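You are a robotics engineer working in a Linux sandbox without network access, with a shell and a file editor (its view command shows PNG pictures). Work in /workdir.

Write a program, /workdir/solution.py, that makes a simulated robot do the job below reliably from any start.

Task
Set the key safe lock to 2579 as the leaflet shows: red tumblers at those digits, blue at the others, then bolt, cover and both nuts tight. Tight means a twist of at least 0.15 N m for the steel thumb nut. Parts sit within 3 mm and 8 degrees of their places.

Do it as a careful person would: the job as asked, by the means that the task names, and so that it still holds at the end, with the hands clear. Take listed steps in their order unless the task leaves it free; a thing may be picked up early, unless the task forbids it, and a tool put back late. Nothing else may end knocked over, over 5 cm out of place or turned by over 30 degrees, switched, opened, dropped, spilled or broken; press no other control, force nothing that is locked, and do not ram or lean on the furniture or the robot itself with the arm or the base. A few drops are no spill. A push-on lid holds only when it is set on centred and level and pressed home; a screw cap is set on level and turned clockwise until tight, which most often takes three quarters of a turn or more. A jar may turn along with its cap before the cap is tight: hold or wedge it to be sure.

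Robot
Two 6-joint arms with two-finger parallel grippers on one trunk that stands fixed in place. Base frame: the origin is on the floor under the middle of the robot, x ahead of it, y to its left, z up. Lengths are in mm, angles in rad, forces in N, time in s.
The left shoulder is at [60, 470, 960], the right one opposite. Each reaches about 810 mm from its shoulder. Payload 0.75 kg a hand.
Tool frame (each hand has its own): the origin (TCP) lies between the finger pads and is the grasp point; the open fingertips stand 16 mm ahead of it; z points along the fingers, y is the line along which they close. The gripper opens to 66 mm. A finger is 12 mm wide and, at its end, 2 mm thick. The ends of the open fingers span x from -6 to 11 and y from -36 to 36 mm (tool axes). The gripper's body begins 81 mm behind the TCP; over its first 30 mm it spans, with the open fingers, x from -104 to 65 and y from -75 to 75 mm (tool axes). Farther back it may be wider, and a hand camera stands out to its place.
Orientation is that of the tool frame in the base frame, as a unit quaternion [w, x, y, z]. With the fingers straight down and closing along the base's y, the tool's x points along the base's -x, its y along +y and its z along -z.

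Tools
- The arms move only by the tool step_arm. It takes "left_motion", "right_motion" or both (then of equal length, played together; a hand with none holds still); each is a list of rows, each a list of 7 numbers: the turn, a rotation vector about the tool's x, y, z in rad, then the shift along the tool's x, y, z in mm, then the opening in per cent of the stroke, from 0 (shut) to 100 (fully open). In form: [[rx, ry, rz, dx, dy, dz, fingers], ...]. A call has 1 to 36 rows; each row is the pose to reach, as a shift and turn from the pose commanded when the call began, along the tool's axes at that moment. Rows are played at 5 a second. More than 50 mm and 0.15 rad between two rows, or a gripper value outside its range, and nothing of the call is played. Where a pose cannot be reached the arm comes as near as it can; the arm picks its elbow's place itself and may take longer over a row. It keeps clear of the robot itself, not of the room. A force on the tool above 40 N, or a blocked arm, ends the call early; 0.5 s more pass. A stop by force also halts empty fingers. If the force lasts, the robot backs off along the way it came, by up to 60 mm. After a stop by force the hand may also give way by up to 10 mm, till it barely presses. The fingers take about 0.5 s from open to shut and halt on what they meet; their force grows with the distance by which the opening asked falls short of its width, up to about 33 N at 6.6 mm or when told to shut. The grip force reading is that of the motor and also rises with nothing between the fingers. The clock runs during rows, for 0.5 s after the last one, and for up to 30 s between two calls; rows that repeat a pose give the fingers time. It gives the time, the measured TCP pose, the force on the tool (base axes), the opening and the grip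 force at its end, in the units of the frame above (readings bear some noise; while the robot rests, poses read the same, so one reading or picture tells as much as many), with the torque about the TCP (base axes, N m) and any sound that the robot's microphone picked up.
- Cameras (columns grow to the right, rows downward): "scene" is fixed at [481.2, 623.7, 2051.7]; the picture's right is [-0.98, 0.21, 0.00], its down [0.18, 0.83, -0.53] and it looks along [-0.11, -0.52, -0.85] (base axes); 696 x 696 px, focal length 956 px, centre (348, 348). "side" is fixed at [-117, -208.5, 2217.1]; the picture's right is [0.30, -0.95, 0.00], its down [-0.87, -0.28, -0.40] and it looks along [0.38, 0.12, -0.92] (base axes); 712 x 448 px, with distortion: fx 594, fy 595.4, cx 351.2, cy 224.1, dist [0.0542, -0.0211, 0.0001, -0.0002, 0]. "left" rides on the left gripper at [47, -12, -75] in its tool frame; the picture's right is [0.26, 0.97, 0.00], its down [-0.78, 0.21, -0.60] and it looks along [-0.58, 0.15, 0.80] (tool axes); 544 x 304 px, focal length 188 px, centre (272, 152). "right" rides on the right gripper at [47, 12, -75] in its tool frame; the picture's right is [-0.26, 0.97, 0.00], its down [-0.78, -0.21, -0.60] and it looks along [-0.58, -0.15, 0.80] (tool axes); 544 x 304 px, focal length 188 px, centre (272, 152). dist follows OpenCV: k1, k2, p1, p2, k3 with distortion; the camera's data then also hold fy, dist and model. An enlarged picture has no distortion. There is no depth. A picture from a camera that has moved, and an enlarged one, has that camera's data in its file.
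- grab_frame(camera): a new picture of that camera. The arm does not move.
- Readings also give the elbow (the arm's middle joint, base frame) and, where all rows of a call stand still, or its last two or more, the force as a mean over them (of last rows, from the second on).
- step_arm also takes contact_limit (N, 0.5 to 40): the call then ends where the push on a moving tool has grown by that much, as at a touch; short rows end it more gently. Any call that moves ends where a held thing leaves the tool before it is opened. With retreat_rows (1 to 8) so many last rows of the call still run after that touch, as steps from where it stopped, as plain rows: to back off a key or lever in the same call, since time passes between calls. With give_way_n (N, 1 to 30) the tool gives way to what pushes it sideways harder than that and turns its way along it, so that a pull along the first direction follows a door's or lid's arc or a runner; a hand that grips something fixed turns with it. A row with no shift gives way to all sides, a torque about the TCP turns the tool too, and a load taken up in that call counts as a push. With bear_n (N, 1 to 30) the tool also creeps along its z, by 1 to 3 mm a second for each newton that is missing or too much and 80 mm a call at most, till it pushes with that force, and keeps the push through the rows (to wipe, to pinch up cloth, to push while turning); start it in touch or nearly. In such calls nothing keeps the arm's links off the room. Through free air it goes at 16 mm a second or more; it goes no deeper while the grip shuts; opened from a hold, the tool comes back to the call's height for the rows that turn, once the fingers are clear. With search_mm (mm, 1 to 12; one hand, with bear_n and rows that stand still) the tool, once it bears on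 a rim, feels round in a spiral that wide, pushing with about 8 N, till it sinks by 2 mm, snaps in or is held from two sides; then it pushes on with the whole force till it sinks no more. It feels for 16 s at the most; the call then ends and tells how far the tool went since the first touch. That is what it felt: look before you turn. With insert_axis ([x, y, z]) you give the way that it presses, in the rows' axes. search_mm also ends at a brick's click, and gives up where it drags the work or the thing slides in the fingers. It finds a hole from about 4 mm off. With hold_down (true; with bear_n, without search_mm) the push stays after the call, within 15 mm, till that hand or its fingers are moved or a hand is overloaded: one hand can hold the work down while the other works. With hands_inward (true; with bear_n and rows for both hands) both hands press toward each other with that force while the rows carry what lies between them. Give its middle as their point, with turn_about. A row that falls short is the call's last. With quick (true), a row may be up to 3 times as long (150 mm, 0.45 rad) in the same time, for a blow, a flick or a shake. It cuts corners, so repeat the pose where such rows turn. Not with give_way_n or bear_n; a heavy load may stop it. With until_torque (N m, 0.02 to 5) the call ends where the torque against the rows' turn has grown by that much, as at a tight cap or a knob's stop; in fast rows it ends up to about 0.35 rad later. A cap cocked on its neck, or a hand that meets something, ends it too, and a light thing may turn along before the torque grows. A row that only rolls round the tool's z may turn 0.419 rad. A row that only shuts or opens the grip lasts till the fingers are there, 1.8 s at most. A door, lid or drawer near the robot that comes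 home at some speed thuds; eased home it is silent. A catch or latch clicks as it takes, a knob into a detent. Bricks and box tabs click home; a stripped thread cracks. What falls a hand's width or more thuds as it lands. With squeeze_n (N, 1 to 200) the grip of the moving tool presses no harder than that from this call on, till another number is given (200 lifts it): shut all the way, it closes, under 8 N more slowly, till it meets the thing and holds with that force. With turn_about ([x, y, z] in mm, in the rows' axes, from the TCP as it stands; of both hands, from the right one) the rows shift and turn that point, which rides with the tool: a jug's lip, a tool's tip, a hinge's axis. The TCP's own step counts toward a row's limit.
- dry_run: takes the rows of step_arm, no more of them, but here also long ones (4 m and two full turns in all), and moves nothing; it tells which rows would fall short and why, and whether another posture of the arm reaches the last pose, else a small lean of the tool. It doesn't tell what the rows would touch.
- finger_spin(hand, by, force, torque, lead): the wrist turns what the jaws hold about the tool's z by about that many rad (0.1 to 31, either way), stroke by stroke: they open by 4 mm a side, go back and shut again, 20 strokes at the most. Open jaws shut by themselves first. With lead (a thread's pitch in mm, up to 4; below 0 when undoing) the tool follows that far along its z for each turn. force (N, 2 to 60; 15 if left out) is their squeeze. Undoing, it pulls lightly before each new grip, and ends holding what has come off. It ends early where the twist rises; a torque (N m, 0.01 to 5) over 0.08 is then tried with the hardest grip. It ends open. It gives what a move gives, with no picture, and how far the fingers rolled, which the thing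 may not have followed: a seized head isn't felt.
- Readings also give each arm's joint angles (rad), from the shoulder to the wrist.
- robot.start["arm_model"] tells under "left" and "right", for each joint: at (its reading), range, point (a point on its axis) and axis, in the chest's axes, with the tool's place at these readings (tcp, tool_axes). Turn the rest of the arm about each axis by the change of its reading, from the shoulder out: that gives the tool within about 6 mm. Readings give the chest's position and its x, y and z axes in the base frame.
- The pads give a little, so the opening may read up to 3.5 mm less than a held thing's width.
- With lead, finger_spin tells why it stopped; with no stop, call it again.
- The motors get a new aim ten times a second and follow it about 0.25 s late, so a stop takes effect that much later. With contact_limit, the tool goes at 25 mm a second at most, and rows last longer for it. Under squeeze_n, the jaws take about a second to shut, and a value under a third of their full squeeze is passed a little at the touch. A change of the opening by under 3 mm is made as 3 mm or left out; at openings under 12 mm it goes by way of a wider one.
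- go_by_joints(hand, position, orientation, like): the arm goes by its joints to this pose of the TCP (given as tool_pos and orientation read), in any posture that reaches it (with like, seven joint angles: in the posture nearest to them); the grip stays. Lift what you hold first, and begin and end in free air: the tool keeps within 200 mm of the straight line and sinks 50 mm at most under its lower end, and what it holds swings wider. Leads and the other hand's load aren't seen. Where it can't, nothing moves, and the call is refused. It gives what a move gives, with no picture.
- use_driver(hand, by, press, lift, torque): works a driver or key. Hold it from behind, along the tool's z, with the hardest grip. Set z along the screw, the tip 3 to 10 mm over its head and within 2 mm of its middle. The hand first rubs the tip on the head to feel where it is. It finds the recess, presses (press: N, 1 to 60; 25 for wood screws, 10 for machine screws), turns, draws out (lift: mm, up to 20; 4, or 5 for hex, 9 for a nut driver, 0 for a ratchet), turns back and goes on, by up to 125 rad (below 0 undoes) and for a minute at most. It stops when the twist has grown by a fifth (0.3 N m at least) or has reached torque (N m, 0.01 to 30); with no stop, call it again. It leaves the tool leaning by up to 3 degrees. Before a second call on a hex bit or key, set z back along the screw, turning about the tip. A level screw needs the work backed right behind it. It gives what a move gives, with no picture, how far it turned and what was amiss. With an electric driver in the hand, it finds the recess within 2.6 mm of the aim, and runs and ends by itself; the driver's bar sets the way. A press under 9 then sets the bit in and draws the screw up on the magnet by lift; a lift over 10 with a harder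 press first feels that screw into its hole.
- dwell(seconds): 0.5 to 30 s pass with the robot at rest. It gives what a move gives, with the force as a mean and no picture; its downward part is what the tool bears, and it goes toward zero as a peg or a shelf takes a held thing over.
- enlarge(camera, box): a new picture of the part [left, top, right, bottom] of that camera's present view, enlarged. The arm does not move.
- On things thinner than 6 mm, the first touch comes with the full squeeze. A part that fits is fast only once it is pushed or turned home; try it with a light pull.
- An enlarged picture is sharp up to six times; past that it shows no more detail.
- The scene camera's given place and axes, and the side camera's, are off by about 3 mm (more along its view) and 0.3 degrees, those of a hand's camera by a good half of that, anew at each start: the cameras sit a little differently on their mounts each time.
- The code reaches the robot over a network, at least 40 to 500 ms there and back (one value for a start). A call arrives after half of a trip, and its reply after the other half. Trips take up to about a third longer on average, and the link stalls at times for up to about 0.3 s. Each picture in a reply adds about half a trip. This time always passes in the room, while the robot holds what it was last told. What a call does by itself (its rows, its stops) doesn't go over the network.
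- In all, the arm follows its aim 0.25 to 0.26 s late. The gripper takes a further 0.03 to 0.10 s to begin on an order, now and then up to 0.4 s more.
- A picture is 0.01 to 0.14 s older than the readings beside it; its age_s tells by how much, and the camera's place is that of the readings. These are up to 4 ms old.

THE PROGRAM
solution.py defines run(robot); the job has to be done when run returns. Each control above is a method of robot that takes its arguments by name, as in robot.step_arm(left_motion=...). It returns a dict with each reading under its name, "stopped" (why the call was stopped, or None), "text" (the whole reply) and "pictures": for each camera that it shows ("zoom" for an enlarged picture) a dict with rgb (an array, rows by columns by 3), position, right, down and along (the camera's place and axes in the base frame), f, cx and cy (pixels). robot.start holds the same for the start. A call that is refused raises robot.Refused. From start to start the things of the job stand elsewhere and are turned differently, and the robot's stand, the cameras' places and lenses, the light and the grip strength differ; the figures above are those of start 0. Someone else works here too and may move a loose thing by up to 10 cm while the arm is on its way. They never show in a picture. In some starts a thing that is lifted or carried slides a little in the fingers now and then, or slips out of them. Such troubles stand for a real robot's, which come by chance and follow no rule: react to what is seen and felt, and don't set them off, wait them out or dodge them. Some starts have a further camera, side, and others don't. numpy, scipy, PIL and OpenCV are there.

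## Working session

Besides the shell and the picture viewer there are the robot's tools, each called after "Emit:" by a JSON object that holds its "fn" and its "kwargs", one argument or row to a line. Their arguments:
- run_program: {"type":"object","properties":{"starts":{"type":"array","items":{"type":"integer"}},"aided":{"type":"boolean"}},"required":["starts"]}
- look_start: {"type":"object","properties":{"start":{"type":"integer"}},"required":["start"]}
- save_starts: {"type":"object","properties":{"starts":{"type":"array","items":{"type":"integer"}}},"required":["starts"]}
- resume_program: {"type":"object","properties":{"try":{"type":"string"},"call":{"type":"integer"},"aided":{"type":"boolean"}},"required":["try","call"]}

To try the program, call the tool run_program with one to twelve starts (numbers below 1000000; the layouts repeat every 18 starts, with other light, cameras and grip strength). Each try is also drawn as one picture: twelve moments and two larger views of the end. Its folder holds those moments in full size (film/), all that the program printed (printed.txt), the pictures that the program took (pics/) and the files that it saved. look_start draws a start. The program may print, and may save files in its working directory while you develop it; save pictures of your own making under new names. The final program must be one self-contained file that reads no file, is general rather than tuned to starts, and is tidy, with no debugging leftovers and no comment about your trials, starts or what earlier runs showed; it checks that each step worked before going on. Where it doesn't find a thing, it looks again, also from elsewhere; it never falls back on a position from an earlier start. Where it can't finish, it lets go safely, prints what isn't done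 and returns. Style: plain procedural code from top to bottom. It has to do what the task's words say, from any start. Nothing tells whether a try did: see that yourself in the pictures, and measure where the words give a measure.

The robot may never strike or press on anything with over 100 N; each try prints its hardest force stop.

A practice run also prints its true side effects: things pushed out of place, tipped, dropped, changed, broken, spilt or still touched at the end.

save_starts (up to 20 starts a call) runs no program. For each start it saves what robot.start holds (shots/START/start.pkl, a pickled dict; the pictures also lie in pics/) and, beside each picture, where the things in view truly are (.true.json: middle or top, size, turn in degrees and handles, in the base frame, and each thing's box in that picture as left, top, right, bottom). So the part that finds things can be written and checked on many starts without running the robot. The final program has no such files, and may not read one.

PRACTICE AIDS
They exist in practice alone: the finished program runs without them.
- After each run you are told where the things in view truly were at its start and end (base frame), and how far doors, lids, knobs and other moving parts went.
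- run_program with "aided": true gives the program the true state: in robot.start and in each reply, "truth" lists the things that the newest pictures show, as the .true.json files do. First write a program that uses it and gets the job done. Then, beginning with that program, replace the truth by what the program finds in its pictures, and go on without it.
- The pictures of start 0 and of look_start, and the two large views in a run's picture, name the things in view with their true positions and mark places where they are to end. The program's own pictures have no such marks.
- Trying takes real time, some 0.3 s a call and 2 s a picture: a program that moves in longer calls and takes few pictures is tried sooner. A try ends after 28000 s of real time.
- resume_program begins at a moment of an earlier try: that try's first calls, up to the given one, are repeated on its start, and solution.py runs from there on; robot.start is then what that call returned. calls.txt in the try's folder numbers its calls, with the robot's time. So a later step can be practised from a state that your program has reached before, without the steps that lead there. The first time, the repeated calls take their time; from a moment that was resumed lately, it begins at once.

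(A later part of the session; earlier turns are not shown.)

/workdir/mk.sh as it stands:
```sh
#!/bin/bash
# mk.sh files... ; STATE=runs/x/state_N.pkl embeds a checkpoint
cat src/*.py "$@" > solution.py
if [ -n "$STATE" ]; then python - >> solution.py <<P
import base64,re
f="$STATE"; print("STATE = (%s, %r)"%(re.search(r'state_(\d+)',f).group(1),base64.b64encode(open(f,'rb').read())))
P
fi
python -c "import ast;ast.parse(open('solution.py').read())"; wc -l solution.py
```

```bash
cd /workdir && cat src/60_handle.py src/65_screw.py src/70_job.py exp/harness.py
```

```text
# ---------------------------------------------------------------- looking closely

NOTCH = {"red": 4.5, "blue": -4.5}              # height of the notch on a tumbler that is the right way up


def nearest_alike(kind, frame, wanted):
    return max(alike_poses(kind, frame), key=lambda variant: (variant[:3, :3] * wanted[:3, :3]).sum())


def underside(kind, frame):
    """The point under a part's middle, level with its lowest corner."""
    return frame[:3, 3] - Z * (np.abs(frame[2, :3]) @ BOXES[kind][0][1])


def close_view(hand, kind, frame, margin):
    return take(hand, mapped(frame, CORNERS * (BOXES[kind][0][1] + margin)))


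def notch_sign(view, kind, frame):
    """How much more clearly a tumbler shows its notch where it should than where it would if upside down."""
    eye = mapped(inverse(frame), view.frame[:3, 3])
    if abs(unit(eye)[1]) < 0.2:
        return 0.0
    clearness = []
    for height in (NOTCH[kind], -NOTCH[kind]):
        points = np.array([[[x, 4 * np.sign(eye[1]), height + z] for x in np.arange(-4, 5)]
                           for z in np.arange(-3.5, 3.6, 0.25)])
        pixels, depth = project(view, mapped(frame, points))
        if in_sight(view, pixels, depth).mean() < 0.8:
            return 0.0
        profile = np.median(np.log(sample(view.rgb, pixels) + 15), axis=1)
        clearness.append(np.linalg.norm(profile[7:-7] - (profile[:-14] + profile[14:]) / 2, axis=1).max())
    return clearness[0] - clearness[1]


def find_in_view(view, part):
    """Find a loose part anew in a close view. Returns whether it is still about where it was."""
    hide_behind(view, obstacles(part))
    step = 3.0 if part.kind == "cover" else 1.5
    places = underside(part.kind, part.frame) + grid(*[np.arange(-9, 9.1, step)] * 2, 0)
    frames = np.array([part.frame, *resting_poses([view], part.kind, places, step)])
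    match = best_matches([view], part.kind, frames, 0.6 * step, 6, 1.2)[0]
    trace("look", part.kind, match.score, match.share, match.frame[:3, 3] - part.frame[:3, 3], match.frame[2, :3])
    if match.score < 0.1 or match.share < 0.55:
        return False
    turned_over = part.kind in RESTS and match.frame[:3, 2] @ part.frame[:3, 2] < -0.3
    part.frame = nearest_alike(part.kind, match.frame @ FLIP if turned_over else match.frame, part.frame)
    if part.kind in NOTCH:
        part.notch += notch_sign(view, part.kind, part.frame)
        trace("notch", part.notch)
        if part.notch < (-0.12 if part.frame[2, 2] > 0.9 else 0):
            part.frame, part.notch = part.frame @ FLIP, -part.notch
    return True


def read_notch(part):
    """Look at a lying tumbler from several sides until it is clear which end is its top."""
    hand = nearer_hand(part.frame[:3, 3])
    for view in tour(hand, mapped(part.frame, CORNERS * (TUMBLER + 12)), 170, 5):
        if find_in_view(view, part) and part.notch > 0.15:
            return


def holding(hand):
    arm = cell.arms[hand]
    return arm.held is not None and arm.opening > arm.width - 4.5


def measure_hold(hand):
    """Measure how the part sits in the fingers, for it may have slid. Returns whether it was made out."""
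    arm = cell.arms[hand]
    tool, part = tool_now(hand), arm.held
    if not holding(hand):
        return False
    view = close_view(hand, part.kind, tool @ arm.hold, 6)
    hide_behind(view, obstacles(part))
    fits = []
    for doubt in (1.0, 4.0):
        fits.append(locate([view], part.kind, tool @ arm.hold, tool @ pose(TIP),
                           [doubt, 0.3, doubt, 0.015, 0.05 * doubt, 0.015], 0.3 + 0.3 * doubt))
        trace("hold", fits[-1].share, fits[-1].length, fits[-1].change * [1, 1, 1, 1e3, 1e3, 1e3], arm.opening)
        if fits[-1].share > 0.8:
            break
    found = max(fits, key=lambda result: result.share)
    if found.share > 0.55:
        arm.hold = inverse(tool) @ found.frame
    return found.share > 0.55


def door_as_seen(hand, place, reach=50):
    """The door's pose as the hand's camera sees it round a place on it, from where the arm stands now."""
    arm, place = cell.arms[hand], mapped(cell.door.frame, place * [1, 1, 0])
    view = take(hand, place + CORNERS * [reach, reach, 0])
    load = [thing(arm.held.kind, tool_now(hand) @ arm.hold)] if arm.held else []
    hide_behind(view, obstacles(arm.held, cell.door) + bodies_of([cell.door])[2:] + bodies_of(load), 1.5)
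    found = locate([view], "door", cell.door.frame, pose(place), [1.5, 1.5, 1.5, 0.008, 0.008, 0.008], 1.0)
    trace("door", found.share, found.length, found.change * [1, 1, 1, 1e3, 1e3, 1e3])
    if found.share < 0.6 or found.length < 60:
        return None
    note_door(found.frame)
    return found.frame


# ---------------------------------------------------------------- taking a part

def lift(hand, height=45):
    cell.arms[hand].shaken = False
    return glide(hand, raised(hand, cell.arms[hand].aim, height), 6)


def let_go(hand):
    arm = cell.arms[hand]
    ease(hand)
    arm.held.frame, arm.held = tool_now(hand) @ arm.hold, None
    set_fingers(hand, arm.width + FINGER_PLAY - 2)
    lift(hand)


def grasp_part(part, move):
    """Go down round the part, shut the fingers and lift it. Returns whether the fingers hold something."""
    hand, grasp = move.grasp.hand, move.grasp
    arm, tool = cell.arms[hand], nearest_alike(part.kind, part.frame, move.start) @ grasp.tool
    set_fingers(hand, grasp.width + FINGER_PLAY)
    settle(hand, tool, TIP, 20, 0.9)
    if on_target(hand, tool, TIP, 2) and lower(hand, TIP, mapped(tool, TIP)[2], 10) < 3:
        set_fingers(hand, 0)
        offset = change_between(tool, tool_now(hand))
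        trace("shut", offset * [1, 1, 1, 1e3, 1e3, 1e3], arm.opening)
        arm.held, arm.width, arm.hold = part, grasp.width, inverse(nudged(grasp.tool, offset * [1, 0, 1, 0, 1, 0]))
        if abs(arm.opening + 1 - grasp.width) > 2.5:
            let_go(hand)
            return False
    lift(hand)
    return arm.held is part


def pick(part, goal):
    """Look at the part and take it. Returns the move that it is taken for, if the fingers shut on it."""
    if part.kind in NOTCH and part.frame[2, 2] < 0.9 and part.notch < 0.15:
        read_notch(part)
    for _ in range(4):
        move = plan_move(part, goal)
        if not move:
            return None
        hand = move.grasp.hand
        trace("plan", part.kind, hand, move.grasp.width, move.cost, move.final, part.frame[:3, 3] - cell.door.frame[:3, 3], move.end[:3, 3] - cell.door.frame[:3, 3])
        if not travel(hand, raised(hand, joints_for(hand, move.start @ move.grasp.tool), 40)):
            return None
        set_fingers(hand, 50)
        if not find_in_view(close_view(hand, part.kind, part.frame, 12), part) and not part.failures:
            return None
        change = change_between(move.start, nearest_alike(part.kind, part.frame, move.start))
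        if np.linalg.norm(change[:3]) < 5 and np.linalg.norm(change[3:]) < 0.2:
            return move if grasp_part(part, move) else None
    return None


# ---------------------------------------------------------------- setting a part down

def posture_for(hand, frame):
    """The cost of bringing the held part to a pose, and the best of its alike poses for that."""
    arm = cell.arms[hand]
    grasp = SimpleNamespace(hand=hand, tool=inverse(arm.hold), width=arm.width, short=0)
    return best_posture(arm.held.kind, frame, grasp, obstacles(arm.held))


def carry(hand, frame, height):
    """Bring the held part to a height above a pose. Returns whether it arrived in the fingers."""
    arm = cell.arms[hand]
    goal = raised(hand, joints_for(hand, frame @ inverse(arm.hold)), height)
    return any(holding(hand) and travel(hand, goal) for _ in range(3)) and holding(hand)


def set_on_bench(hand, wanted=None):
    """Put the held part down in the wanted pose or, failing that, on any free spot of the bench."""
    arm = cell.arms[hand]
    part = arm.held
    cost, end = (np.inf, None) if wanted is None else posture_for(hand, wanted)
    if np.isinf(cost):
        cost, end = min((posture_for(hand, frame) for frame in [part.frame, *staging_poses(part)]),
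                        key=lambda option: option[0])
    if carry(hand, end, 25):
        measure_hold(hand)
        tool = end @ inverse(arm.hold)
        settle(hand, tool, mapped(inverse(tool), underside(part.kind, end)), 15, 1.5)
    if holding(hand):
        lower(hand, mapped(arm.hold @ inverse(end), underside(part.kind, end)), underside(part.kind, end)[2] - 3, 7)
    let_go(hand)
    part.frame = shifted(part.frame, Z * (underside(part.kind, end) - underside(part.kind, part.frame)))


def work_in(hand, foot, height):
    """Press the held part down lightly, shaking it where it sticks. Returns how much of the way is left."""
    arm = cell.arms[hand]
    for strength in (0.5, 0.7, 0.9):
        if lower(hand, foot, height, 9) < 2.5:
            break
        play(hand, [arm.aim + DITHER * strength * size for size in FADING])
    return height_of(hand, foot) - height


def line_up(hand, entry):
    """Hold the part just above a pose on the door, steering by the hand's camera; the cover hides the door,
    so it goes by the door's last pose. Returns the part's lowest point in the tool frame and its goal height."""
    arm = cell.arms[hand]
    kind = arm.held.kind
    for look in range(6):
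        if not measure_hold(hand):
            return None
        door = cell.door.frame if kind == "cover" else door_as_seen(hand, entry[:3, 3])
        if door is None:
            return None
        tool, rim = door @ entry @ inverse(arm.hold), underside(kind, door @ entry)
        foot = mapped(inverse(tool), rim)
        trace("error", landing_error(hand, arm.joints, tool, foot) * [1, 1, 1e3, 1e3, 1e3])
        if arm.shaken and on_target(hand, tool, foot, 0.6 + 0.1 * look):
            return foot, rim[2]
        settle(hand, tool, foot, 10, 0.5)
    return None


def insert(hand, seat):
    """Bring the held part down into or onto its seat; where it sticks at the way in, try a little aside.
    Returns whether it went in. It stays in the fingers."""
    cost, end = posture_for(hand, cell.door.frame @ seat.frame)
    if np.isinf(cost) or not carry(hand, end, seat.depth + 20):
        return False
    entry = shifted(inverse(cell.door.frame) @ end, seat.depth * Z)
    for aside in ((0, 0), (0, 0), (1, 1), (-1, -1), (1, -1), (-1, 1)):
        lined_up = line_up(hand, shifted(entry, [*aside, 0]))
        if not lined_up:
            break
        foot, rim = lined_up
        left = work_in(hand, foot, rim - seat.push)
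        trace("entered", seat.push - left)
        if left < min(7, seat.push / 2):
            return holding(hand)
        lift(hand, 50 + seat.push - left)
    return False


# ---------------------------------------------------------------- screwing a nut down

NUT_OPENING, PITCH = 35.0, 1.0
COVER_TOP = DOOR_TOP + 2 * COVER[2]
TIGHT = 0.15                                    # N m
GRIP_POINT = np.array([0, 0, TIP[2] - 4.5])     # on the roll axis, in the middle of the fingers' hold on a nut


def rolled(hand, joints, angle):
    """The joints with the tool turned about its own axis; clockwise for a tool that points down."""
    return joints + np.eye(6)[5] * SIDE[hand] * angle


def stroke_room(hand, nut, way):
    """How far the hand can roll this way round the nut, clear of all else and with its fingers about level."""
    points, room = hand_points(NUT_OPENING)
    bodies = obstacles(nut, cell.door, *things_of("cover"))
    for angle in np.arange(0, 2 * np.pi, 0.05):
        joints = rolled(hand, cell.arms[hand].aim, way * (angle + 0.05))
        tool = true_tool(hand, joints)
        if way * SIDE[hand] * joints[5] > 2.8 or abs(tool[2, 1]) > 0.17 or clearance(tool, points, room, bodies) < 3:
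            break
    return way * angle


def find_nut(hand, nut):
    """Measure where the nut is between the open fingers. Returns whether it was made out."""
    view = close_view(hand, "nut", nut.frame, 12)
    hide_behind(view, [])
    found = locate([view], "nut", nut.frame, pose(nut.frame[:3, 3]), [2, 2, 1, 0.003, 0.003, 0.003], 1.0)
    trace("nut", found.share, found.length, found.change[:3], found.frame[2, 3])
    if found.share > 0.6:
        nut.frame = pose(found.frame[:3, 3])
    return found.share > 0.6


def regrip(hand, nut):
    """Centre the open fingers on the nut, clear of the cover, and shut them. Returns whether they hold it."""
    arm = cell.arms[hand]
    for _ in range(4):
        if not find_nut(hand, nut):
            return False
        tool = tool_now(hand)
        lean = np.hypot(*tool[:2, 2])
        height = max(nut.frame[2, 3] + 2.5, COVER_TOP + 9 + 18 * lean)
        tool = shifted(tool, [*nut.frame[:2, 3], height] - mapped(tool, GRIP_POINT))
        too_high = height_of(hand, GRIP_POINT) - height
        trace("regrip", landing_error(hand, arm.joints, tool, GRIP_POINT)[:2], too_high, lean)
        if too_high < -2.5 or not on_target(hand, tool, GRIP_POINT, 1.5):
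            lift(hand)
            settle(hand, tool, GRIP_POINT, 20, 0.7)
        elif too_high < 1.5:
            set_fingers(hand, 0)
            return abs(arm.opening - 21.3) < 2
        lower(hand, GRIP_POINT, height + 0.5, 9)
    return False


def twist_in_steps(hand):
    """Roll on clockwise by small steps. Returns the twist that the wrist then reads, its friction included."""
    arm, twists = cell.arms[hand], []
    for _ in range(7):
        play(hand, [rolled(hand, arm.aim, 0.025)] * 2)
        twists.append(arm.twist)
    trace("twists", np.array(twists)); tell()
    return np.median(twists[2:])


def screw_down(hand, nut):
    """Turn the held nut down its stud, stroke by stroke, until the fingers slip on it. Returns whether it is tight."""
    arm, turned, friction, best = cell.arms[hand], 0.0, [], 0.0
    nut.frame = pose((tool_now(hand) @ arm.hold)[:3, 3])
    ease(hand, 3)
    for _ in range(60):
        start, nearly_down = arm.joints[5], underside("nut", nut.frame)[2] < COVER_TOP + 2.2
        free = glide(hand, rolled(hand, arm.aim, stroke_room(hand, nut, 1)), angle=0.06 if nearly_down else 0.14,
                     until_torque=0.15)
        turns = abs(arm.joints[5] - start) / (2 * np.pi)
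        turned, nut.frame = turned + turns, shifted(nut.frame, -Z * PITCH * turns)
        trace("stroke", turns, turned, free, arm.twist, (arm.aim - arm.joints) * 1e3, height_of(hand, TIP)); tell()
        twist = twist_in_steps(hand) if nearly_down and (not free or arm.twist > 0.13) or turned > 7.5 else 0.0
        ease(hand)
        set_fingers(hand, NUT_OPENING)
        glide(hand, rolled(hand, arm.aim, stroke_room(hand, nut, -1)), angle=0.3)
        friction.append(abs(arm.twist))
        trace("friction", arm.twist)
        if min(best, twist) - np.median(friction) > TIGHT:
            return True
        best = twist
        if turned > 10 or not regrip(hand, nut):
            return False
    return False


# ---------------------------------------------------------------- the job

CODE = "2579"


def seat_for(name, kind, place, depth, push):
    """A part's place on the door. It lies depth below the way in, and push of that is gone by pushing."""
    return SimpleNamespace(name=name, kind=kind, frame=pose(place), depth=depth, push=push, part=None, tries=0)


def seats_in_order():
    return ([seat_for("red tumbler at " + digit, "red", SLOTS[digit], 14, 14) for digit in CODE]
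            + [seat_for("blue tumbler at " + digit, "blue", SLOTS[digit], 14, 14) for digit in SLOTS
               if digit not in CODE]
            + [seat_for("bolt", "bolt", POCKET, 14, 14),
               seat_for("cover", "cover", np.mean(STUDS, axis=0) + COVER[2] * Z, STUD_HEIGHT, STUD_HEIGHT - 2)]
            + [seat_for(name, "nut", stud + (2 * COVER[2] + NUT[2]) * Z, STUD_HEIGHT - 2 * COVER[2], 7)
               for name, stud in zip(("left nut", "right nut"), STUDS)])


def set_up(robot):
    cell.robot, cell.cameras, cell.things = robot, robot.start["pictures"], []
    cell.wood = {camera: (175, 130, 68) for camera in ("scene", *SIDE)}
    cell.arms = {hand: SimpleNamespace(errors=np.zeros(21), bias=np.zeros(6), finger_ends=None, grip=STROKE,
                                       held=None, parked=True, shaken=False) for hand in SIDE}
    note_readings(robot.start)
    for hand, arm in cell.arms.items():
        arm.aim = arm.joints.copy()
        arm.parking = joints_as_read(hand, pose([250, -470 * SIDE[hand], 1100], FINGERS_DOWN))


def get_bearings():
    """Find the door, calibrate the arms on it (or on the block, where it is too far) and find the parts."""
    for arm in cell.arms.values():
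        arm.errors, arm.sightings, arm.ready, arm.parked = np.zeros(21), [], False, True
    if not find_door():
        return False
    for hand in SIDE:
        park(hand)
    for hand in ("right", "left"):
        learn_arm(hand, cell.door)
    if not cell.arms["right"].ready:
        return False
    if not cell.arms["left"].ready:
        survey(WORK_AREA[0], (100, 330))
        for block in things_of("block"):
            learn_arm("left", block)
    survey(*WORK_AREA)
    trace("survey", {kind: len(things_of(kind)) for kind in COUNTS})
    return True


def choose_part(seat):
    """The loose part to take next: one that lies in the way on the door, else the easiest."""
    def trouble(part):
        return (part.failures, underside(part.kind, part.frame)[2] < BENCH + 10, part.frame[2, 2] < 0.9,
                np.linalg.norm((part.frame - cell.door.frame @ seat.frame)[:3, 3]))

    return min((part for part in things_of(seat.kind) if not part.seated), key=trouble, default=None)


def sits_home(views, seat, part, door):
    """Whether the views show the part down in its seat."""
    for view in views:
        hide_behind(view, obstacles(part), 0.3)
    expected = nearest_alike(part.kind, door @ seat.frame, part.frame)
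    found = locate(views, part.kind, expected, expected, [0.4, 0.4, 3, 0.015, 0.015, 0.015], 0.8)
    trace("home", seat.name, found.share, found.length, found.change * [1, 1, 1, 1e3, 1e3, 1e3], filled(views, part.kind, found.frame[None]))
    return (found.share > 0.5 and abs(found.change[2]) < 3.5 and np.linalg.norm(found.change[:2]) < 2
            and filled(views, part.kind, found.frame[None])[0] > 0.2 * (part.kind in RESTS))


def check_seat(hand, seat, part):
    """Look whether the part that was let go sits home: from above it first, then from other sides."""
    part.frame, part.seated = nearest_alike(part.kind, cell.door.frame @ seat.frame, part.frame), True
    set_fingers(hand, 50)
    door = door_as_seen(hand, seat.frame[:3, 3])
    if door is not None and sits_home([close_view(hand, part.kind, part.frame, 10)], seat, part, door):
        return True
    search_for_door()
    views = list(tour(hand, mapped(part.frame, CORNERS * (BOXES[part.kind][0][1] + 12)), 170, 3))
    part.seated = sits_home(views, seat, part, cell.door.frame)
    return part.seated


def check_before_cover(seats, cover, goal):
    """From where the cover will be held, measure the door and see that all parts under it are still in.
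    Returns whether they are."""
    move = plan_move(cover, goal)
    hand = move.grasp.hand if move and move.final else nearer_hand(goal[:3, 3])
    views = list(tour(hand, mapped(cell.door.frame, CORNERS * [45, 95, 14]), 190, 2))
    for seat in [seat for seat in seats if seat.part]:
        if not sits_home(views, seat, seat.part, cell.door.frame) and not check_seat(hand, seat, seat.part):
            search_for(seat.part)
            seat.part = None
            return False
    if move and move.final and travel(hand, raised(hand, joints_for(hand, move.end @ move.grasp.tool), 45)):
        door_as_seen(hand, np.mean(STUDS, axis=0), 100)
    return True


def work_on(seat, seats):
    """Make one move toward filling the seat: look for its part, bring it nearer, or put it in."""
    part, goal = choose_part(seat), cell.door.frame @ seat.frame
    if not part:
        survey(*WORK_AREA, 4, 230)
        return
    if seat.kind == "cover" and not check_before_cover(seats, part, goal):
        return
    move = pick(part, goal)
    if not move:
        search_for(part)
        return
    hand = move.grasp.hand
    if not move.final:
        set_on_bench(hand, move.end)
    elif insert(hand, seat):
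        fast = seat.kind != "nut" or screw_down(hand, part)
        let_go(hand)
        if fast and check_seat(hand, seat, part):
            seat.part = part
        else:
            search_for(part)
    else:
        set_on_bench(hand)
        search_for(part)
        search_for_door()


def run(robot):
    if not resume(robot):
        set_up(robot)
        cell.seats = seats_in_order()
        cell.ok = get_bearings() or get_bearings()
    seats = cell.seats
    if cell.ok:
        while (seat := next((seat for seat in seats if not seat.part), None)) and seat.tries < 12:
            checkpoint(seat.name)
            seat.tries += 1
            work_on(seat, seats)
    for hand in SIDE:
        park(hand)
    undone = [seat.name for seat in seats if not seat.part]
    print("Not done: " + ", ".join(undone) if undone else "The lock is set to " + CODE + " and both nuts are tight.")


# ======== practice harness
import pickle, time as _time, traceback
np.set_printoptions(precision=2, suppress=True, linewidth=170, legacy='1.25')
LOG = []
class Spy:
    def __init__(s, robot): s.robot, s.start, s.Refused, s.n, s.truth, s.t = robot, robot.start, robot.Refused, 0, {}, 0
    def __getattr__(s, name):
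        def call(**k):
            r = getattr(s.robot, name)(**k); s.n += 1; s.t = r.get('time', s.t); s.last = r
            if r.get('pictures'): s.truth = r.get('truth') or []
            if r.get('stopped') or 'sound' in r['text']: trace('!!', name, r.get('stopped'), [l for l in r['text'].split('\n') if 'sound' in l])
            LOG.append(dict(what='call', n=s.n, name=name, args=k, reply={a: b for a, b in r.items() if a not in ('pictures', 'truth')}, aims={h: a.aim.copy() for h, a in cell.arms.items()}))
            return r
        return call
_as_view = as_view
def as_view(camera, picture):
    v = _as_view(camera, picture); q = dict(picture); q['rgb'] = cv2.imencode('.png', picture['rgb'])[1]; a = cell.arms.get(camera)
    v.id = cell.robot.n
    LOG.append(dict(what='view', n=v.id, tag=traceback.extract_stack()[-3].name + '/' + traceback.extract_stack()[-4].name, cam=camera, pic=q, frame=v.frame, truth=cell.robot.truth, joints=a and a.joints.copy(), opening=a and a.opening, errors=a and a.errors.copy(),
                    things=[dict(vars(t)) for t in getattr(cell, 'things', [])], held=a and a.held and (a.held.kind, a.hold.copy())))
    return v
_locate = locate
def locate(views, kind, expected, about, doubt, *a, **k):
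    r = _locate(views, kind, expected, about, doubt, *a, **k)
    LOG.append(dict(what='fit', n=views[0].id, kind=kind, expected=expected, about=about, doubt=doubt, frame=r.frame, share=r.share, length=r.length))
    return r
def save_state(name):
    d = {k: v for k, v in vars(cell).items() if k != 'robot'}
    d['cameras'] = {c: dict(p, rgb=np.zeros((*p['rgb'].shape[:2], 0))) for c, p in d['cameras'].items()}
    pickle.dump(d, open(name, 'wb'))
TRACE = open('trace.txt', 'w')
def trace(*a): print('[%d %.0fs]' % (cell.robot.n, cell.robot.t), *[round(float(x), 2) if isinstance(x, (float, np.floating)) else x for x in a], file=TRACE, flush=True)
def checkpoint(name):
    save_state('state_%d.pkl' % cell.robot.n); trace('CHECKPOINT', name)
STATE = None
def resume(robot):
    if STATE is None: return False
    import base64
    for k, v in pickle.loads(base64.b64decode(STATE[1])).items(): setattr(cell, k, v)
    cell.robot = robot; robot.n = STATE[0]; robot.last = robot.start
    return True
_run = run
def run(robot):
    try: _run(Spy(robot))
    except Exception: print(traceback.format_exc())
    finally:
        pickle.dump(LOG, open('log.pkl', 'wb')); save_state('state.pkl'); print('calls', cell.robot.n, 'time', cell.robot.t)
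def tell():
    if not cell.robot.truth: return
    cell.robot.grab_frame(camera="scene"); T = cell.robot.truth
    cell.robot.grab_frame(camera="right"); T = T + cell.robot.truth
    trace("    truth", sorted({(t['name'][-4:], *t['centre'], t['yaw']) for t in T if t['name'] in ('steel thumb nut', 'key safe door') and t['centre'][2] > 925}))
```

```bash
cd /workdir && ./mk.sh exp/harness.py
```

```text
1689 solution.py
```

Emit:
{"fn": "run_program", "kwargs": {
  "starts": [11,13],
  "aided": true
}}

```text
start 11: the program ran to its end; ended at 1570 s after 799 calls; force stops 0; side effects: none; picture: runs/019_start11/film.png
truly, at the start (base frame, mm): blue tumbler middle [358.0, -75.0, 919.0], turned -107.0 degrees; red tumbler middle [387.0, 98.0, 925.0], turned -90.0 degrees; blue tumbler middle [292.0, -251.0, 919.0], turned 118.0 degrees; blue tumbler middle [286.0, 63.0, 919.0], turned -154.0 degrees; red tumbler middle [285.0, -32.0, 919.0], turned 84.0 degrees; blue tumbler middle [387.0, 64.0, 925.0], turned -90.0 degrees; red tumbler middle [297.0, -57.0, 919.0], turned -91.0 degrees; blue tumbler middle [295.0, -163.0, 919.0], turned -155.0 degrees; red tumbler middle [287.0, 14.0, 919.0], turned -151.0 degrees; blue tumbler middle [387.0, 30.0, 925.0], turned -90.0 degrees; brass latch bolt middle [350.0, -364.0, 919.0], turned -80.0 degrees; black lock cover middle [407.0, -450.0, 920.0], turned 177.0 degrees; steel thumb nut middle [279.0, -325.0, 912.0], turned -145.0 degrees; steel thumb nut middle [285.0, -378.0, 912.0], turned -126.0 degrees; tumbler block middle [363.0, 30.0, 912.0], turned -90.0 degrees; key safe door middle [373.0, -196.0, 934.0], turned -90.0 degrees
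truly, at the end (base frame, mm): blue tumbler middle [390.0, -141.0, 933.0], turned 90.0 degrees; red tumbler middle [356.0, -207.0, 933.0], turned 90.0 degrees; blue tumbler middle [280.0, -114.0, 919.0], turned 120.0 degrees; blue tumbler middle [281.0, -162.0, 919.0], turned -30.0 degrees; red tumbler middle [390.0, -229.0, 933.0], turned 90.0 degrees; blue tumbler middle [356.0, -141.0, 933.0], turned -90.0 degrees; red tumbler middle [390.0, -163.0, 933.0], turned -90.0 degrees; blue tumbler middle [390.0, -185.0, 933.0], turned -90.0 degrees; red tumbler middle [356.0, -163.0, 933.0], turned -90.0 degrees; blue tumbler middle [390.0, -207.0, 933.0], turned -90.0 degrees; brass latch bolt middle [350.0, -364.0, 919.0], turned -80.0 degrees; black lock cover middle [407.0, -450.0, 920.0], turned 177.0 degrees; steel thumb nut middle [279.0, -325.0, 912.0], turned -145.0 degrees; steel thumb nut middle [285.0, -378.0, 912.0], turned -126.0 degrees; rubber grommet middle [300.0, -583.0, 910.0], turned -90.0 degrees; red push cap middle [353.0, -583.0, 911.0], turned -90.0 degrees
truly, parts that move: guide book drawer slides from 0 (shut) to 275 (open) mm: 0 at the start, 0 to 0 on the way, 0 at the end
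Not done: blue tumbler at 8, blue tumbler at 0, bolt, cover, left nut, right nut
calls 799 time 1569.9

start 13: the program ran to its end; ended at 3174 s after 1511 calls; force stops 4, the hardest at 40 N; side effects: none; picture: runs/019_start13/film.png
truly, at the start (base frame, mm): blue tumbler middle [487.0, 96.0, 925.0], turned -90.0 degrees; red tumbler middle [487.0, 198.0, 925.0], turned -90.0 degrees; blue tumbler middle [381.0, 61.0, 919.0], turned -132.0 degrees; blue tumbler middle [364.0, 219.0, 919.0], turned -150.0 degrees; red tumbler middle [388.0, 24.0, 919.0], turned 175.0 degrees; blue tumbler middle [516.0, 23.0, 919.0], turned -80.0 degrees; red tumbler middle [546.0, 83.0, 919.0], turned 39.0 degrees; blue tumbler middle [467.0, 24.0, 919.0], turned -82.0 degrees; red tumbler middle [389.0, 111.0, 919.0], turned 180.0 degrees; blue tumbler middle [518.0, 165.0, 919.0], turned -93.0 degrees; brass latch bolt middle [397.0, -442.0, 919.0], turned 2.0 degrees; black lock cover middle [478.0, -301.0, 920.0], turned 82.0 degrees; steel thumb nut middle [386.0, -194.0, 912.0], turned -8.0 degrees; steel thumb nut middle [401.0, -364.0, 912.0], turned -43.0 degrees; tumbler block middle [463.0, 130.0, 912.0], turned -90.0 degrees; key safe door middle [473.0, -96.0, 934.0], turned -90.0 degrees
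truly, at the end (base frame, mm): 
truly, parts that move: guide book drawer slides from 0 (shut) to 275 (open) mm: 0 at the start, 0 to 0 on the way, 0 at the end
Not done: left nut, right nut
calls 1511 time 3174.3
```

```bash
cd /workdir && ls runs | tail -3 && grep -v -E "settle|lower" runs/019_start11/trace.txt | cut -c1-200 | head -330
```

```text
018_start11
019_start11
019_start13
[79 188s] found block 0.62 [ -8.9  226.82 -20.1 ] [ 0. -0.  1.]
[79 188s] found tray 0.65 [ 49.17 448.97  -5.44] [0. 0. 1.]
[79 188s] found cover 0.66 [  32.24 -253.73  -17.43] [-0. -0.  1.]
[79 188s] found red 0.47 [-88.08 164.85 -13.33] [ 0. -0.  1.]
[79 188s] found red 0.46 [-75.65 140.08 -13.75] [-0. -0.  1.]
[79 188s] found red 0.42 [-85.03 211.87 -13.61] [ 0. -0.  1.]
[79 188s] found red 0.32 [ 16.1  295.08  -7.67] [ 0. -0.  1.]
[79 188s] found blue 0.51 [-78.09  33.62 -14.05] [0. 0. 1.]
[79 188s] found blue 0.45 [-81.65 -54.71 -14.13] [ 0. -0.  1.]
[79 188s] found blue 0.41 [-85.17 260.93 -13.7 ] [-0. -0.  1.]
[79 188s] found blue 0.35 [ 15.48 226.79  -8.  ] [ 0. -0.  1.]
[79 188s] found blue 0.35 [ 15.63 260.9   -8.02] [ 0. -0.  1.]
[79 188s] found blue 0.33 [-14.66 121.78 -13.65] [-0.  0.  1.]
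[79 188s] found bolt 0.48 [ -23.66 -167.79  -13.56] [-0.  0.  1.]
[79 188s] found nut 0.59 [ -94.77 -128.51  -20.03] [ 0. -0.  1.]
[79 188s] found nut 0.57 [ -89.12 -181.44  -20.04] [ 0. -0.  1.]
[79 188s] survey {'block': 1, 'tray': 1, 'cover': 1, 'red': 4, 'blue': 6, 'bolt': 1, 'nut': 2}
[79 188s] CHECKPOINT red tumbler at 2
[79 188s] plan red right 12.0 2.44 True [-75.65 140.08 -13.75] [17.2 32.9  0. ]
[85 227s] look red 0.28 0.95 [ 0.68 -0.8  -1.5 ] [ 0. -0.  1.]
[85 227s] notch 0.91
[93 238s] shut [ 0.18 -0.87  1.29  2.83  7.29 -0.75] 10.9
[96 244s] hold 0.93 44.68 [-0.08 -0.02 -0.01 -3.05  7.68  1.06] 10.9
[97 244s] door 0.87 345.61 [ 0.21 -0.4  -0.59 10.17 -1.57  1.68]
[97 244s] error [  0.11   2.25   1.66 -12.91  -3.82]
[104 260s] hold 0.89 49.48 [  0.03   0.19   0.64 -10.4   69.12   0.68] 10.9
[105 260s] door 0.8 292.13 [-0.27 -0.21 -0.54  8.24  0.95 -1.16]
[105 260s] error [ -0.46  -0.98 -67.24   9.55   0.22]
[110 273s] hold 0.93 45.88 [ -0.24  -0.31  -0.16  10.56 -56.77  -1.74] 10.9
[111 273s] door 0.85 315.2 [ 0.21  0.13 -0.54  5.04 -5.83 -2.34]
[111 273s] error [ 0.13  0.75 58.28 -2.76  3.13]
[114 279s] hold 0.86 43.44 [-0.01 -0.02 -0.   -1.12 -1.95  0.72] 10.9
[115 279s] door 0.81 305.28 [-0.06 -0.08 -0.63  8.47 -2.18  4.13]
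[115 279s] error [ 0.3   0.23  0.31 -3.   -6.66]
[121 286s] entered 14.47
[126 291s] door 0.86 370.37 [-0.18  0.11 -0.67  8.65 -0.07 -0.45]
[127 291s] home red tumbler at 2 0.98 65.58 [ 0.41 -0.08 -0.08 -2.63  5.77 -1.73] [0.83]
[127 291s] CHECKPOINT red tumbler at 5
[127 291s] plan red right 12.0 2.51 True [-88.05 165.32 -13.33] [ 16.86 -33.07   0.  ]
[130 297s] look red 0.33 0.78 [ 0.26 -1.85  0.23] [ 0. -0.  1.]
[130 297s] notch 0.76
[139 310s] shut [-0.35 -1.06  0.95  6.38  3.85  0.22] 10.9
[142 316s] hold 0.98 49.51 [-0.58  0.23  0.69 -6.76 -7.38  3.4 ] 10.9
[143 316s] door 0.87 270.62 [-0.02  0.17 -0.72  8.61 -1.02 -0.96]
[143 316s] error [  1.69   3.29  19.6  -18.05  -2.93]
[147 325s] hold 0.93 50.7 [-0.22  0.11  0.6  -9.45 51.2   2.77] 10.9
[148 325s] door 0.88 248.28 [-0.26 -0.09 -0.49  7.59  0.34 -0.34]
[148 325s] error [ -0.42  -0.71 -44.61   9.81  -4.58]
[153 338s] hold 0.98 50.73 [ -0.09  -0.24   0.05  10.28 -41.84  -1.01] 10.9
[154 338s] door 0.91 265.98 [ 0.44  0.18 -0.34  7.49 -5.13  0.18]
[154 338s] error [ 0.07  0.73 43.93 -3.09  2.2 ]
[157 344s] hold 0.83 47.06 [ -0.11   0.2    0.73 -10.49  78.6   -2.2 ] 10.9
[158 344s] door 0.85 245.73 [-0.19 -0.28 -0.75  9.29 -1.08 -0.5 ]
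[158 344s] error [ -0.32  -1.28 -76.47   2.67   0.95]
[163 356s] hold 0.95 48.31 [ -0.14  -0.31  -0.16  12.12 -72.68  -0.95] 10.9
[164 356s] door 0.93 294.95 [-0.11  0.1  -0.6   9.26 -3.84 -0.14]
[164 356s] error [  0.22   1.75  72.13 -10.19  -1.16]
[166 360s] hold 0.9 45.88 [ 0.02 -0.02 -0.04 -3.33  0.47  0.89] 10.9
[167 360s] door 0.84 249.05 [ 0.25 -0.17 -0.6   8.35 -2.66 -0.53]
[167 360s] error [-0.41  0.43  0.16  3.55 -0.33]
[172 366s] entered 14.42
[177 371s] door 0.91 343.64 [-0.18  0.18 -0.87  6.75 -0.8   1.27]
[178 371s] home red tumbler at 5 1.0 66.78 [ 0.29  0.12 -0.64 -3.34  7.   -1.61] [0.83]
[178 371s] CHECKPOINT red tumbler at 7
[178 371s] plan red right 8.0 2.43 True [-84.97 212.25 -13.61] [-16.82  33.09   0.  ]
[182 381s] look red 0.37 0.98 [ 0.37 -0.4   0.04] [-0.  0.  1.]
[182 381s] notch 0.0
[191 395s] shut [-0.94 -1.01  3.72 10.74 -8.97 -2.45] 7.0
[194 401s] hold 0.97 46.29 [-0.65 -0.06  0.57 14.11  0.77 -3.57] 7.0
[195 401s] door 0.98 536.89 [-0.39  0.32 -0.35 -5.19 -5.04 -2.32]
[195 401s] error [  1.14   1.64  13.38 -17.51   6.55]
[201 415s] hold 0.95 45.07 [-0.11  0.09  0.27 -2.73  3.36  2.91] 7.0
[202 415s] door 0.96 498.64 [ 0.23 -0.05 -0.32 -6.21 -5.28 -0.96]
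[202 415s] error [-0.37 -0.    4.88  0.97 -1.7 ]
[207 421s] entered 13.36
[212 427s] door 0.98 622.28 [-0.   -0.14 -0.52 -5.21 -5.86 -0.18]
[213 427s] home red tumbler at 7 0.93 64.35 [-0.12 -0.44 -0.49  4.78  3.38 -0.19] [0.83]
[213 427s] CHECKPOINT red tumbler at 9
[213 427s] plan red left 8.0 4.55 False [ 16.43 295.39  -7.67] [-92.41 202.88 -14.  ]
[218 443s] look red 0.25 0.92 [ 0.19 -0.72 -0.44] [ 0. -0.  1.]
[218 443s] notch 0.0
[228 457s] shut [-0.15  0.82  2.57 -7.24 -2.07 -1.97] 7.0
[231 462s] hold 0.98 48.72 [-0.13  0.05 -0.11  7.08  4.32 -1.11] 7.0
[239 474s] CHECKPOINT red tumbler at 9
[239 474s] plan red right 8.0 2.42 True [-92.18 203.28 -13.95] [-17.1  -10.85   0.  ]
[245 492s] look red 0.3 0.9 [-0.59 -1.16 -0.85] [-0.  0.  1.]
[245 492s] notch 0.0
[254 505s] shut [-0.66  0.12  2.18 -9.28 -3.63 -2.07] 7.0
[258 515s] hold 1.0 48.65 [-0.71 -0.02 -0.35  5.56 -0.87 -0.53] 7.0
[259 515s] door 0.89 466.24 [-0.05  0.25 -0.41 -5.12 -2.57  0.56]
[259 515s] error [  3.64   2.56  24.16 -20.86   2.13]
[263 524s] hold 0.97 47.43 [-0.17  0.01  0.31 -2.92  6.04  0.88] 7.0
[264 524s] door 0.93 452.21 [ 0.14 -0.32 -0.17 -1.43 -2.57  0.89]
[264 524s] error [-0.13  0.84  0.76  5.47  0.75]
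[269 535s] hold 0.97 47.43 [-0.07 -0.    0.12 -2.37  2.92  2.58] 7.0
[270 535s] door 0.94 450.36 [-0.13 -0.   -0.05 -2.83 -3.55 -0.32]
[270 535s] error [-0.04 -0.39 -1.88  5.48 -1.47]
[275 541s] entered 13.81
[280 547s] door 0.92 485.15 [ 0.01  0.23 -0.3  -3.05 -3.2   0.29]
[281 547s] home red tumbler at 9 0.95 65.57 [-0.07 -0.27 -0.65 14.18 -0.58 -3.63] [0.83]
[281 547s] CHECKPOINT blue tumbler at 1
[281 547s] plan blue right 12.0 2.52 True [-14.28 121.9  -13.65] [17.4  54.87  0.  ]
[284 554s] look blue 0.2 0.88 [ 0.45 -0.81 -1.  ] [0. 0. 1.]
[284 554s] notch 0.96
[291 564s] shut [-0.51 -0.79 -0.56  5.44 -4.31 -0.87] 10.9
[295 574s] hold 0.94 54.43 [  0.3    0.08   0.03 -17.53   6.12   2.21] 10.9
[296 574s] door 0.97 283.06 [ 0.18  0.34 -0.15 -7.97 -6.15 -0.7 ]
[296 574s] error [  1.12   1.56  37.39 -34.48  -0.52]
[304 594s] hold 0.92 53.17 [ 0.11 -0.16 -0.2  -6.08 -8.51  6.76] 10.9
[305 594s] door 0.86 239.11 [ -0.07   0.54   0.19  -6.67 -13.7    2.19]
[305 594s] error [ 0.45 -0.65 -7.56  1.59 -9.48]
[307 597s] hold 0.81 42.21 [   0.01   -0.38   -1.23    7.92 -117.5     6.41] 10.9
[308 597s] door 0.87 246.89 [ -0.09   0.09   0.31  -7.21 -14.84  -1.  ]
[308 597s] error [  -0.91   -2.69 -124.65   16.23   -5.01]
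[313 610s] hold 0.88 44.63 [ 0.11 -0.06 -0.46  0.28 -5.2   1.27] 10.9
[314 610s] door 0.91 234.69 [ 0.41 -0.78 -0.44 -4.96 -4.18  0.04]
[314 610s] error [-0.66  0.56 -5.66 -5.51 -1.39]
[321 623s] entered -0.8
[323 625s] hold 0.98 58.02 [  0.08   0.37   1.14  -3.19 120.78  -7.4 ] 10.9
[324 625s] door 0.98 261.05 [-0.12  0.34 -0.41 -5.98 -4.66 -0.97]
[324 625s] error [  0.9    4.18 113.32 -10.17   3.07]
[326 629s] hold 0.96 55.58 [-0.16 -0.05  0.17 -0.52 -9.95  1.01] 10.9
[327 629s] door 0.92 257.91 [ 0.08  0.12  0.06 -9.49 -9.03  6.19]
[327 629s] error [-0.07 -0.2  -6.84  3.32 -5.24]
[332 634s] entered 13.43
[337 640s] door 0.93 358.96 [-0.16 -0.32 -0.35 -5.25 -3.35 -5.05]
[338 640s] home blue tumbler at 1 0.81 62.14 [ 0.15  0.51  2.6  -7.79  1.32 -8.15] [0.8]
[338 640s] CHECKPOINT blue tumbler at 3
[338 640s] plan blue right 12.0 2.4 True [-77.96  33.43 -14.05] [17.07 10.89  0.  ]
[342 648s] look blue 0.31 1.0 [-0.17 -0.27 -1.09] [-0.  0.  1.]
[342 648s] notch 0.73
[350 659s] shut [-0.01 -0.15  0.68  2.74  0.25  2.25] 10.9
[353 665s] hold 0.85 45.97 [ 0.39 -0.02  0.42 -6.47 35.03 -1.83] 10.9
[354 665s] door 0.92 259.41 [ 0.15 -0.89 -0.27 10.84 -4.15  0.01]
[354 665s] error [ -1.52  -0.51 -26.41  -9.68   1.57]
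[363 687s] hold 0.96 54.37 [  0.12  -0.1   -0.46  -3.92 -28.27   0.13] 10.9
[364 687s] door 0.89 219.84 [-0.19 -0.   -0.65 10.26 -3.65  0.04]
[364 687s] error [-0.23  0.53 27.96  8.29 -3.23]
[368 696s] hold 0.79 36.1 [  -0.24   -0.34   -1.2     7.89 -115.33    5.01] 10.9
[368 696s] hold 0.89 50.77 [-0.08 -0.02 -0.   -7.   20.07 -1.97] 10.9
[369 696s] door 0.89 219.84 [ 0.1   0.16 -0.83  7.71 -4.92 -0.12]
[369 696s] error [ -0.63  -0.33 -16.15   8.73   3.33]
[374 702s] entered 13.88
[378 706s] door 0.9 237.18 [ 0.11  0.04 -1.04  6.59 -4.13  1.18]
[379 706s] home blue tumbler at 3 1.0 66.78 [ 0.15 -0.31 -0.05 -1.86 -0.28  2.3 ] [0.81]
[379 706s] CHECKPOINT blue tumbler at 4
[379 706s] plan blue right 12.0 2.41 True [-81.71 -54.19 -14.13] [ 16.94 -11.09   0.  ]
[382 711s] look blue 0.37 0.96 [ 0.11 -0.48 -0.88] [0. 0. 1.]
[382 711s] notch 0.63
[391 725s] shut [ 0.46 -0.83  1.18  0.01  4.95  2.36] 10.9
[394 730s] hold 1.0 47.08 [ 0.14  0.08  0.07 -5.16  4.82  3.36] 10.9
[395 730s] door 0.85 231.97 [ 0.12  0.09 -0.76  9.07 -2.51 -0.56]
[395 730s] error [ -1.61   1.72   6.75 -15.43   0.92]
[397 733s] hold 0.9 45.84 [ -0.04   0.18   0.32 -12.26  52.96   5.41] 10.9
[398 733s] door 0.89 188.31 [-0.14 -0.02 -0.59  9.56  2.76 -1.72]
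[398 733s] error [  0.01  -0.84 -50.46   8.01  -7.3 ]
[403 746s] hold 0.98 51.91 [  0.04  -0.27  -0.32   7.91 -48.94  -4.82] 10.9
[404 746s] door 0.89 207.04 [-0.19 -0.13 -0.68  6.89 -6.73  0.65]
[404 746s] error [ 0.64  1.02 46.09 -0.07  6.96]
[410 759s] hold 0.89 47.1 [ 0.01  0.14  0.54 -8.43 52.91 -4.2 ] 10.9
[411 759s] door 0.89 192.35 [ 0.14 -0.08 -0.65 10.    0.    1.97]
[411 759s] error [  0.02  -0.97 -54.52  -0.75   2.64]
[416 772s] hold 0.93 48.3 [ -0.07  -0.23  -0.36   8.27 -50.68  -2.59] 10.9
[417 772s] door 0.87 208.88 [ 0.29  0.08 -0.74  9.47 -0.97 -1.86]
[417 772s] error [  0.41   1.23  52.46 -12.26  -1.23]
[426 793s] hold 0.91 49.5 [  0.03   0.17   0.54 -10.88  61.43  -1.22] 10.9
[427 793s] door 0.92 194.91 [ 0.03  0.11 -0.68  9.71  1.67 -0.44]
[427 793s] error [ -0.48  -1.14 -58.91   8.83  -0.86]
[433 809s] hold 0.98 48.28 [  0.01  -0.25  -0.7    9.28 -64.74   3.66] 10.9
[455 848s] found blue 0.52 [-92.96  84.13 -14.61] [ 0. -0.  1.]
[463 868s] door search 0.61 0.96 [-0.24  1.02  0.  ]
[463 868s] CHECKPOINT blue tumbler at 4
[463 868s] plan blue right 12.0 3.19 True [ 15.4 226.2  -8. ] [ 16.91 -11.13   0.  ]
[468 884s] look blue 0.24 1.0 [-0.1  -0.07  1.  ] [-0.  0.  1.]
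[468 884s] notch 0.0
[475 895s] shut [-0.21 -0.94 -0.54  9.94 -7.25  2.29] 11.0
[478 901s] hold 0.98 53.15 [  0.17   0.31   0.66 -20.09   3.66  -1.41] 11.0
[479 901s] door 0.85 223.15 [-0.23 -0.27 -0.57 -4.15 -2.3   2.63]
[479 901s] error [  2.74   2.55  30.31 -43.97  -0.56]
[489 925s] hold 0.89 48.31 [ 0.13 -0.11 -0.19 -3.82 -2.47 -2.85] 10.9
[490 925s] door 0.91 209.61 [ 0.26  0.37 -0.65 -7.75  2.71 -0.59]
[490 925s] error [ -0.43  -0.21   5.23 -13.69   0.41]
[496 934s] entered 13.42
[501 939s] door 0.87 281.62 [-0.12 -0.29 -0.95 -3.42  0.62 -1.48]
[502 939s] home blue tumbler at 4 0.94 69.37 [ 0.01  0.44  3.57 -8.79  3.85 -6.73] [0.83]
[511 960s] door search 0.61 0.95 [ 0.09  0.14 -0.  ]
[519 982s] home blue tumbler at 4 1.0 252.7 [ 0.01 -0.43  0.3   7.57  1.05  3.25] [0.9]
[519 982s] CHECKPOINT blue tumbler at 6
[519 982s] plan blue right 12.0 4.37 True [ 15.55 260.37  -8.02] [-16.52  55.13   0.  ]
[522 988s] look blue 0.32 1.0 [0.09 0.54 0.32] [ 0. -0.  1.]
[522 988s] notch 0.0
[532 1004s] shut [-0.24 -0.27  0.02  4.31 -6.47  1.42] 11.0
[535 1009s] hold 1.0 16.8 [-0.56 -0.   -0.39 -0.34  9.45  0.6 ] 10.9
[536 1009s] door 0.99 189.59 [-0.11 -0.26 -0.36 -7.69  0.88 -1.85]
[536 1009s] error [ -0.49   3.26  35.26 -24.45   5.53]
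[543 1026s] hold 0.62 9.6 [  0.88   0.    -0.01   0.19 -21.04  -0.79] 10.9
[543 1026s] hold 0.5 8.4 [ 1.04  0.    1.8  -0.36 -8.15  0.85] 10.9
[544 1026s] door 1.0 199.16 [ 0.11 -0.09 -0.57 -8.21  0.15  1.73]
[544 1026s] error [ -0.36   0.9  -17.82  -0.39   2.54]
[547 1032s] hold 1.0 16.8 [-0.76 -0.   -0.27 -0.29 17.13  0.6 ] 10.9
[548 1032s] door 0.99 204.28 [ 0.03  0.25 -0.57 -7.78  1.02 -1.23]
[548 1032s] error [ 0.1  -0.85 21.54 -1.86 -2.55]
[551 1038s] hold 0.79 13.2 [  0.9    0.    -0.36  -0.58 -24.34   0.4 ] 10.9
[551 1038s] hold 0.64 10.8 [  0.59   0.     2.61   0.39 -14.04  -0.69] 10.9
[552 1038s] door 1.0 200.24 [-0.14 -0.02 -0.52 -8.01  1.77  2.68]
[552 1038s] error [  0.3    0.6  -22.53  -1.92  -3.09]
[558 1049s] entered 0.72
[560 1052s] hold 0.93 15.6 [ 0.17 -0.   -0.63 -0.42 -6.57  0.48] 10.9
[561 1052s] door 1.0 207.92 [ 0.28  0.25 -0.45 -9.59  1.67 -2.21]
[561 1052s] error [  1.51   1.19 -25.79  -1.65  -2.3 ]
[563 1056s] hold 1.0 18.0 [-0.76  0.    0.33  0.65 24.84 -1.04] 10.9
[564 1056s] door 0.96 198.8 [-0.19  0.22 -0.31 -8.1   2.37  0.56]
[564 1056s] error [ 0.13 -0.21 23.7  -2.33  3.57]
[576 1070s] entered 12.85
[581 1076s] door 0.89 250.95 [ 0.2   0.76 -0.45 -6.31  1.98 -1.35]
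[582 1076s] home blue tumbler at 6 0.97 38.86 [ 0.55 -0.01  6.63 -0.36 10.22  2.54] [0.88]
[591 1096s] door search 0.59 0.95 [-0.2 -1.   0. ]
[599 1114s] home blue tumbler at 6 0.67 152.75 [  0.13   0.88  -1.44 -12.29   3.79  -1.11] [0.93]
[599 1114s] CHECKPOINT blue tumbler at 8
[599 1114s] plan blue right 12.0 2.69 True [-85.13 260.3  -13.7 ] [-16.69  10.51   0.  ]
[604 1128s] look blue 0.23 0.8 [ 0.45 -0.5   0.  ] [-0.  0.  1.]
[604 1128s] notch 0.79
[610 1137s] shut [ 1.07 -0.65  2.57 -9.06 -0.99 -0.08] 10.9
[614 1146s] hold 0.97 37.34 [-0.26  0.03  0.47  2.78  1.95 -6.53] 10.9
[615 1146s] door 0.84 229.82 [-0.04 -1.54  2.7   8.97  1.53 -0.07]
[615 1146s] error [  1.31   4.2   23.29 -36.95  26.67]
[624 1168s] hold 0.91 34.94 [-0.14  0.01  0.07  0.37  7.67  0.03] 10.9
[625 1168s] door 0.85 240.42 [-0.71 -3.31  2.81  8.18 -4.02  1.9 ]
[625 1168s] error [ 0.2   3.91  4.8   7.77 -1.67]
[638 1202s] hold 0.91 36.16 [-0.05  0.03  0.15 -1.6  -0.05  2.29] 10.9
[639 1202s] door 0.72 184.68 [ 1.63 -3.2   2.09 -0.83 -3.87 -6.48]
[639 1202s] error [-2.77  4.57 24.64  7.71 85.03]
[641 1205s] hold 1.0 39.76 [-0.05 -0.    0.29  1.69 -3.82 -1.97] 10.9
[642 1205s] door 0.6 207.48 [2.92 0.49 0.5  3.15 7.32 2.75]
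[645 1212s] hold 1.0 40.97 [ 0.41 -0.02  0.36 -0.65 -2.93  3.61] 10.9
[667 1251s] found blue 0.51 [-92.3   42.16 -14.18] [ 0. -0.  1.]
[674 1266s] door search 0.65 0.95 [-0.45  7.41  0.  ]
[674 1266s] CHECKPOINT blue tumbler at 8
[686 1296s] found blue 0.55 [-91.73  33.9  -13.8 ] [ 0. -0.  1.]
[686 1296s] CHECKPOINT blue tumbler at 8
[696 1318s] found blue 0.52 [-92.76  82.8  -14.05] [ 0. -0.  1.]
[696 1318s] CHECKPOINT blue tumbler at 8
[708 1348s] found blue 0.54 [-91.62  33.85 -13.77] [ 0. -0.  1.]
[708 1348s] CHECKPOINT blue tumbler at 8
[718 1370s] found blue 0.52 [-92.93  82.75 -14.35] [0. 0. 1.]
[718 1370s] CHECKPOINT blue tumbler at 8
[730 1400s] found blue 0.55 [-91.77  33.78 -13.68] [ 0. -0.  1.]
[730 1400s] CHECKPOINT blue tumbler at 8
[740 1423s] found blue 0.5 [-92.76  82.84 -14.03] [ 0. -0.  1.]
[740 1423s] CHECKPOINT blue tumbler at 8
[752 1453s] found blue 0.54 [-91.66  33.85 -13.72] [ 0. -0.  1.]
[752 1453s] CHECKPOINT blue tumbler at 8
[762 1476s] found blue 0.51 [-92.93  82.83 -13.97] [0. 0. 1.]
[762 1476s] CHECKPOINT blue tumbler at 8
[774 1506s] found blue 0.55 [-91.74  33.91 -13.92] [ 0. -0.  1.]
[774 1506s] CHECKPOINT blue tumbler at 8
[784 1530s] found blue 0.51 [-92.89  82.82 -14.1 ] [ 0. -0.  1.]
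[784 1530s] CHECKPOINT blue tumbler at 8
[796 1560s] found blue 0.54 [-91.52  33.97 -14.01] [ 0. -0.  1.]
```

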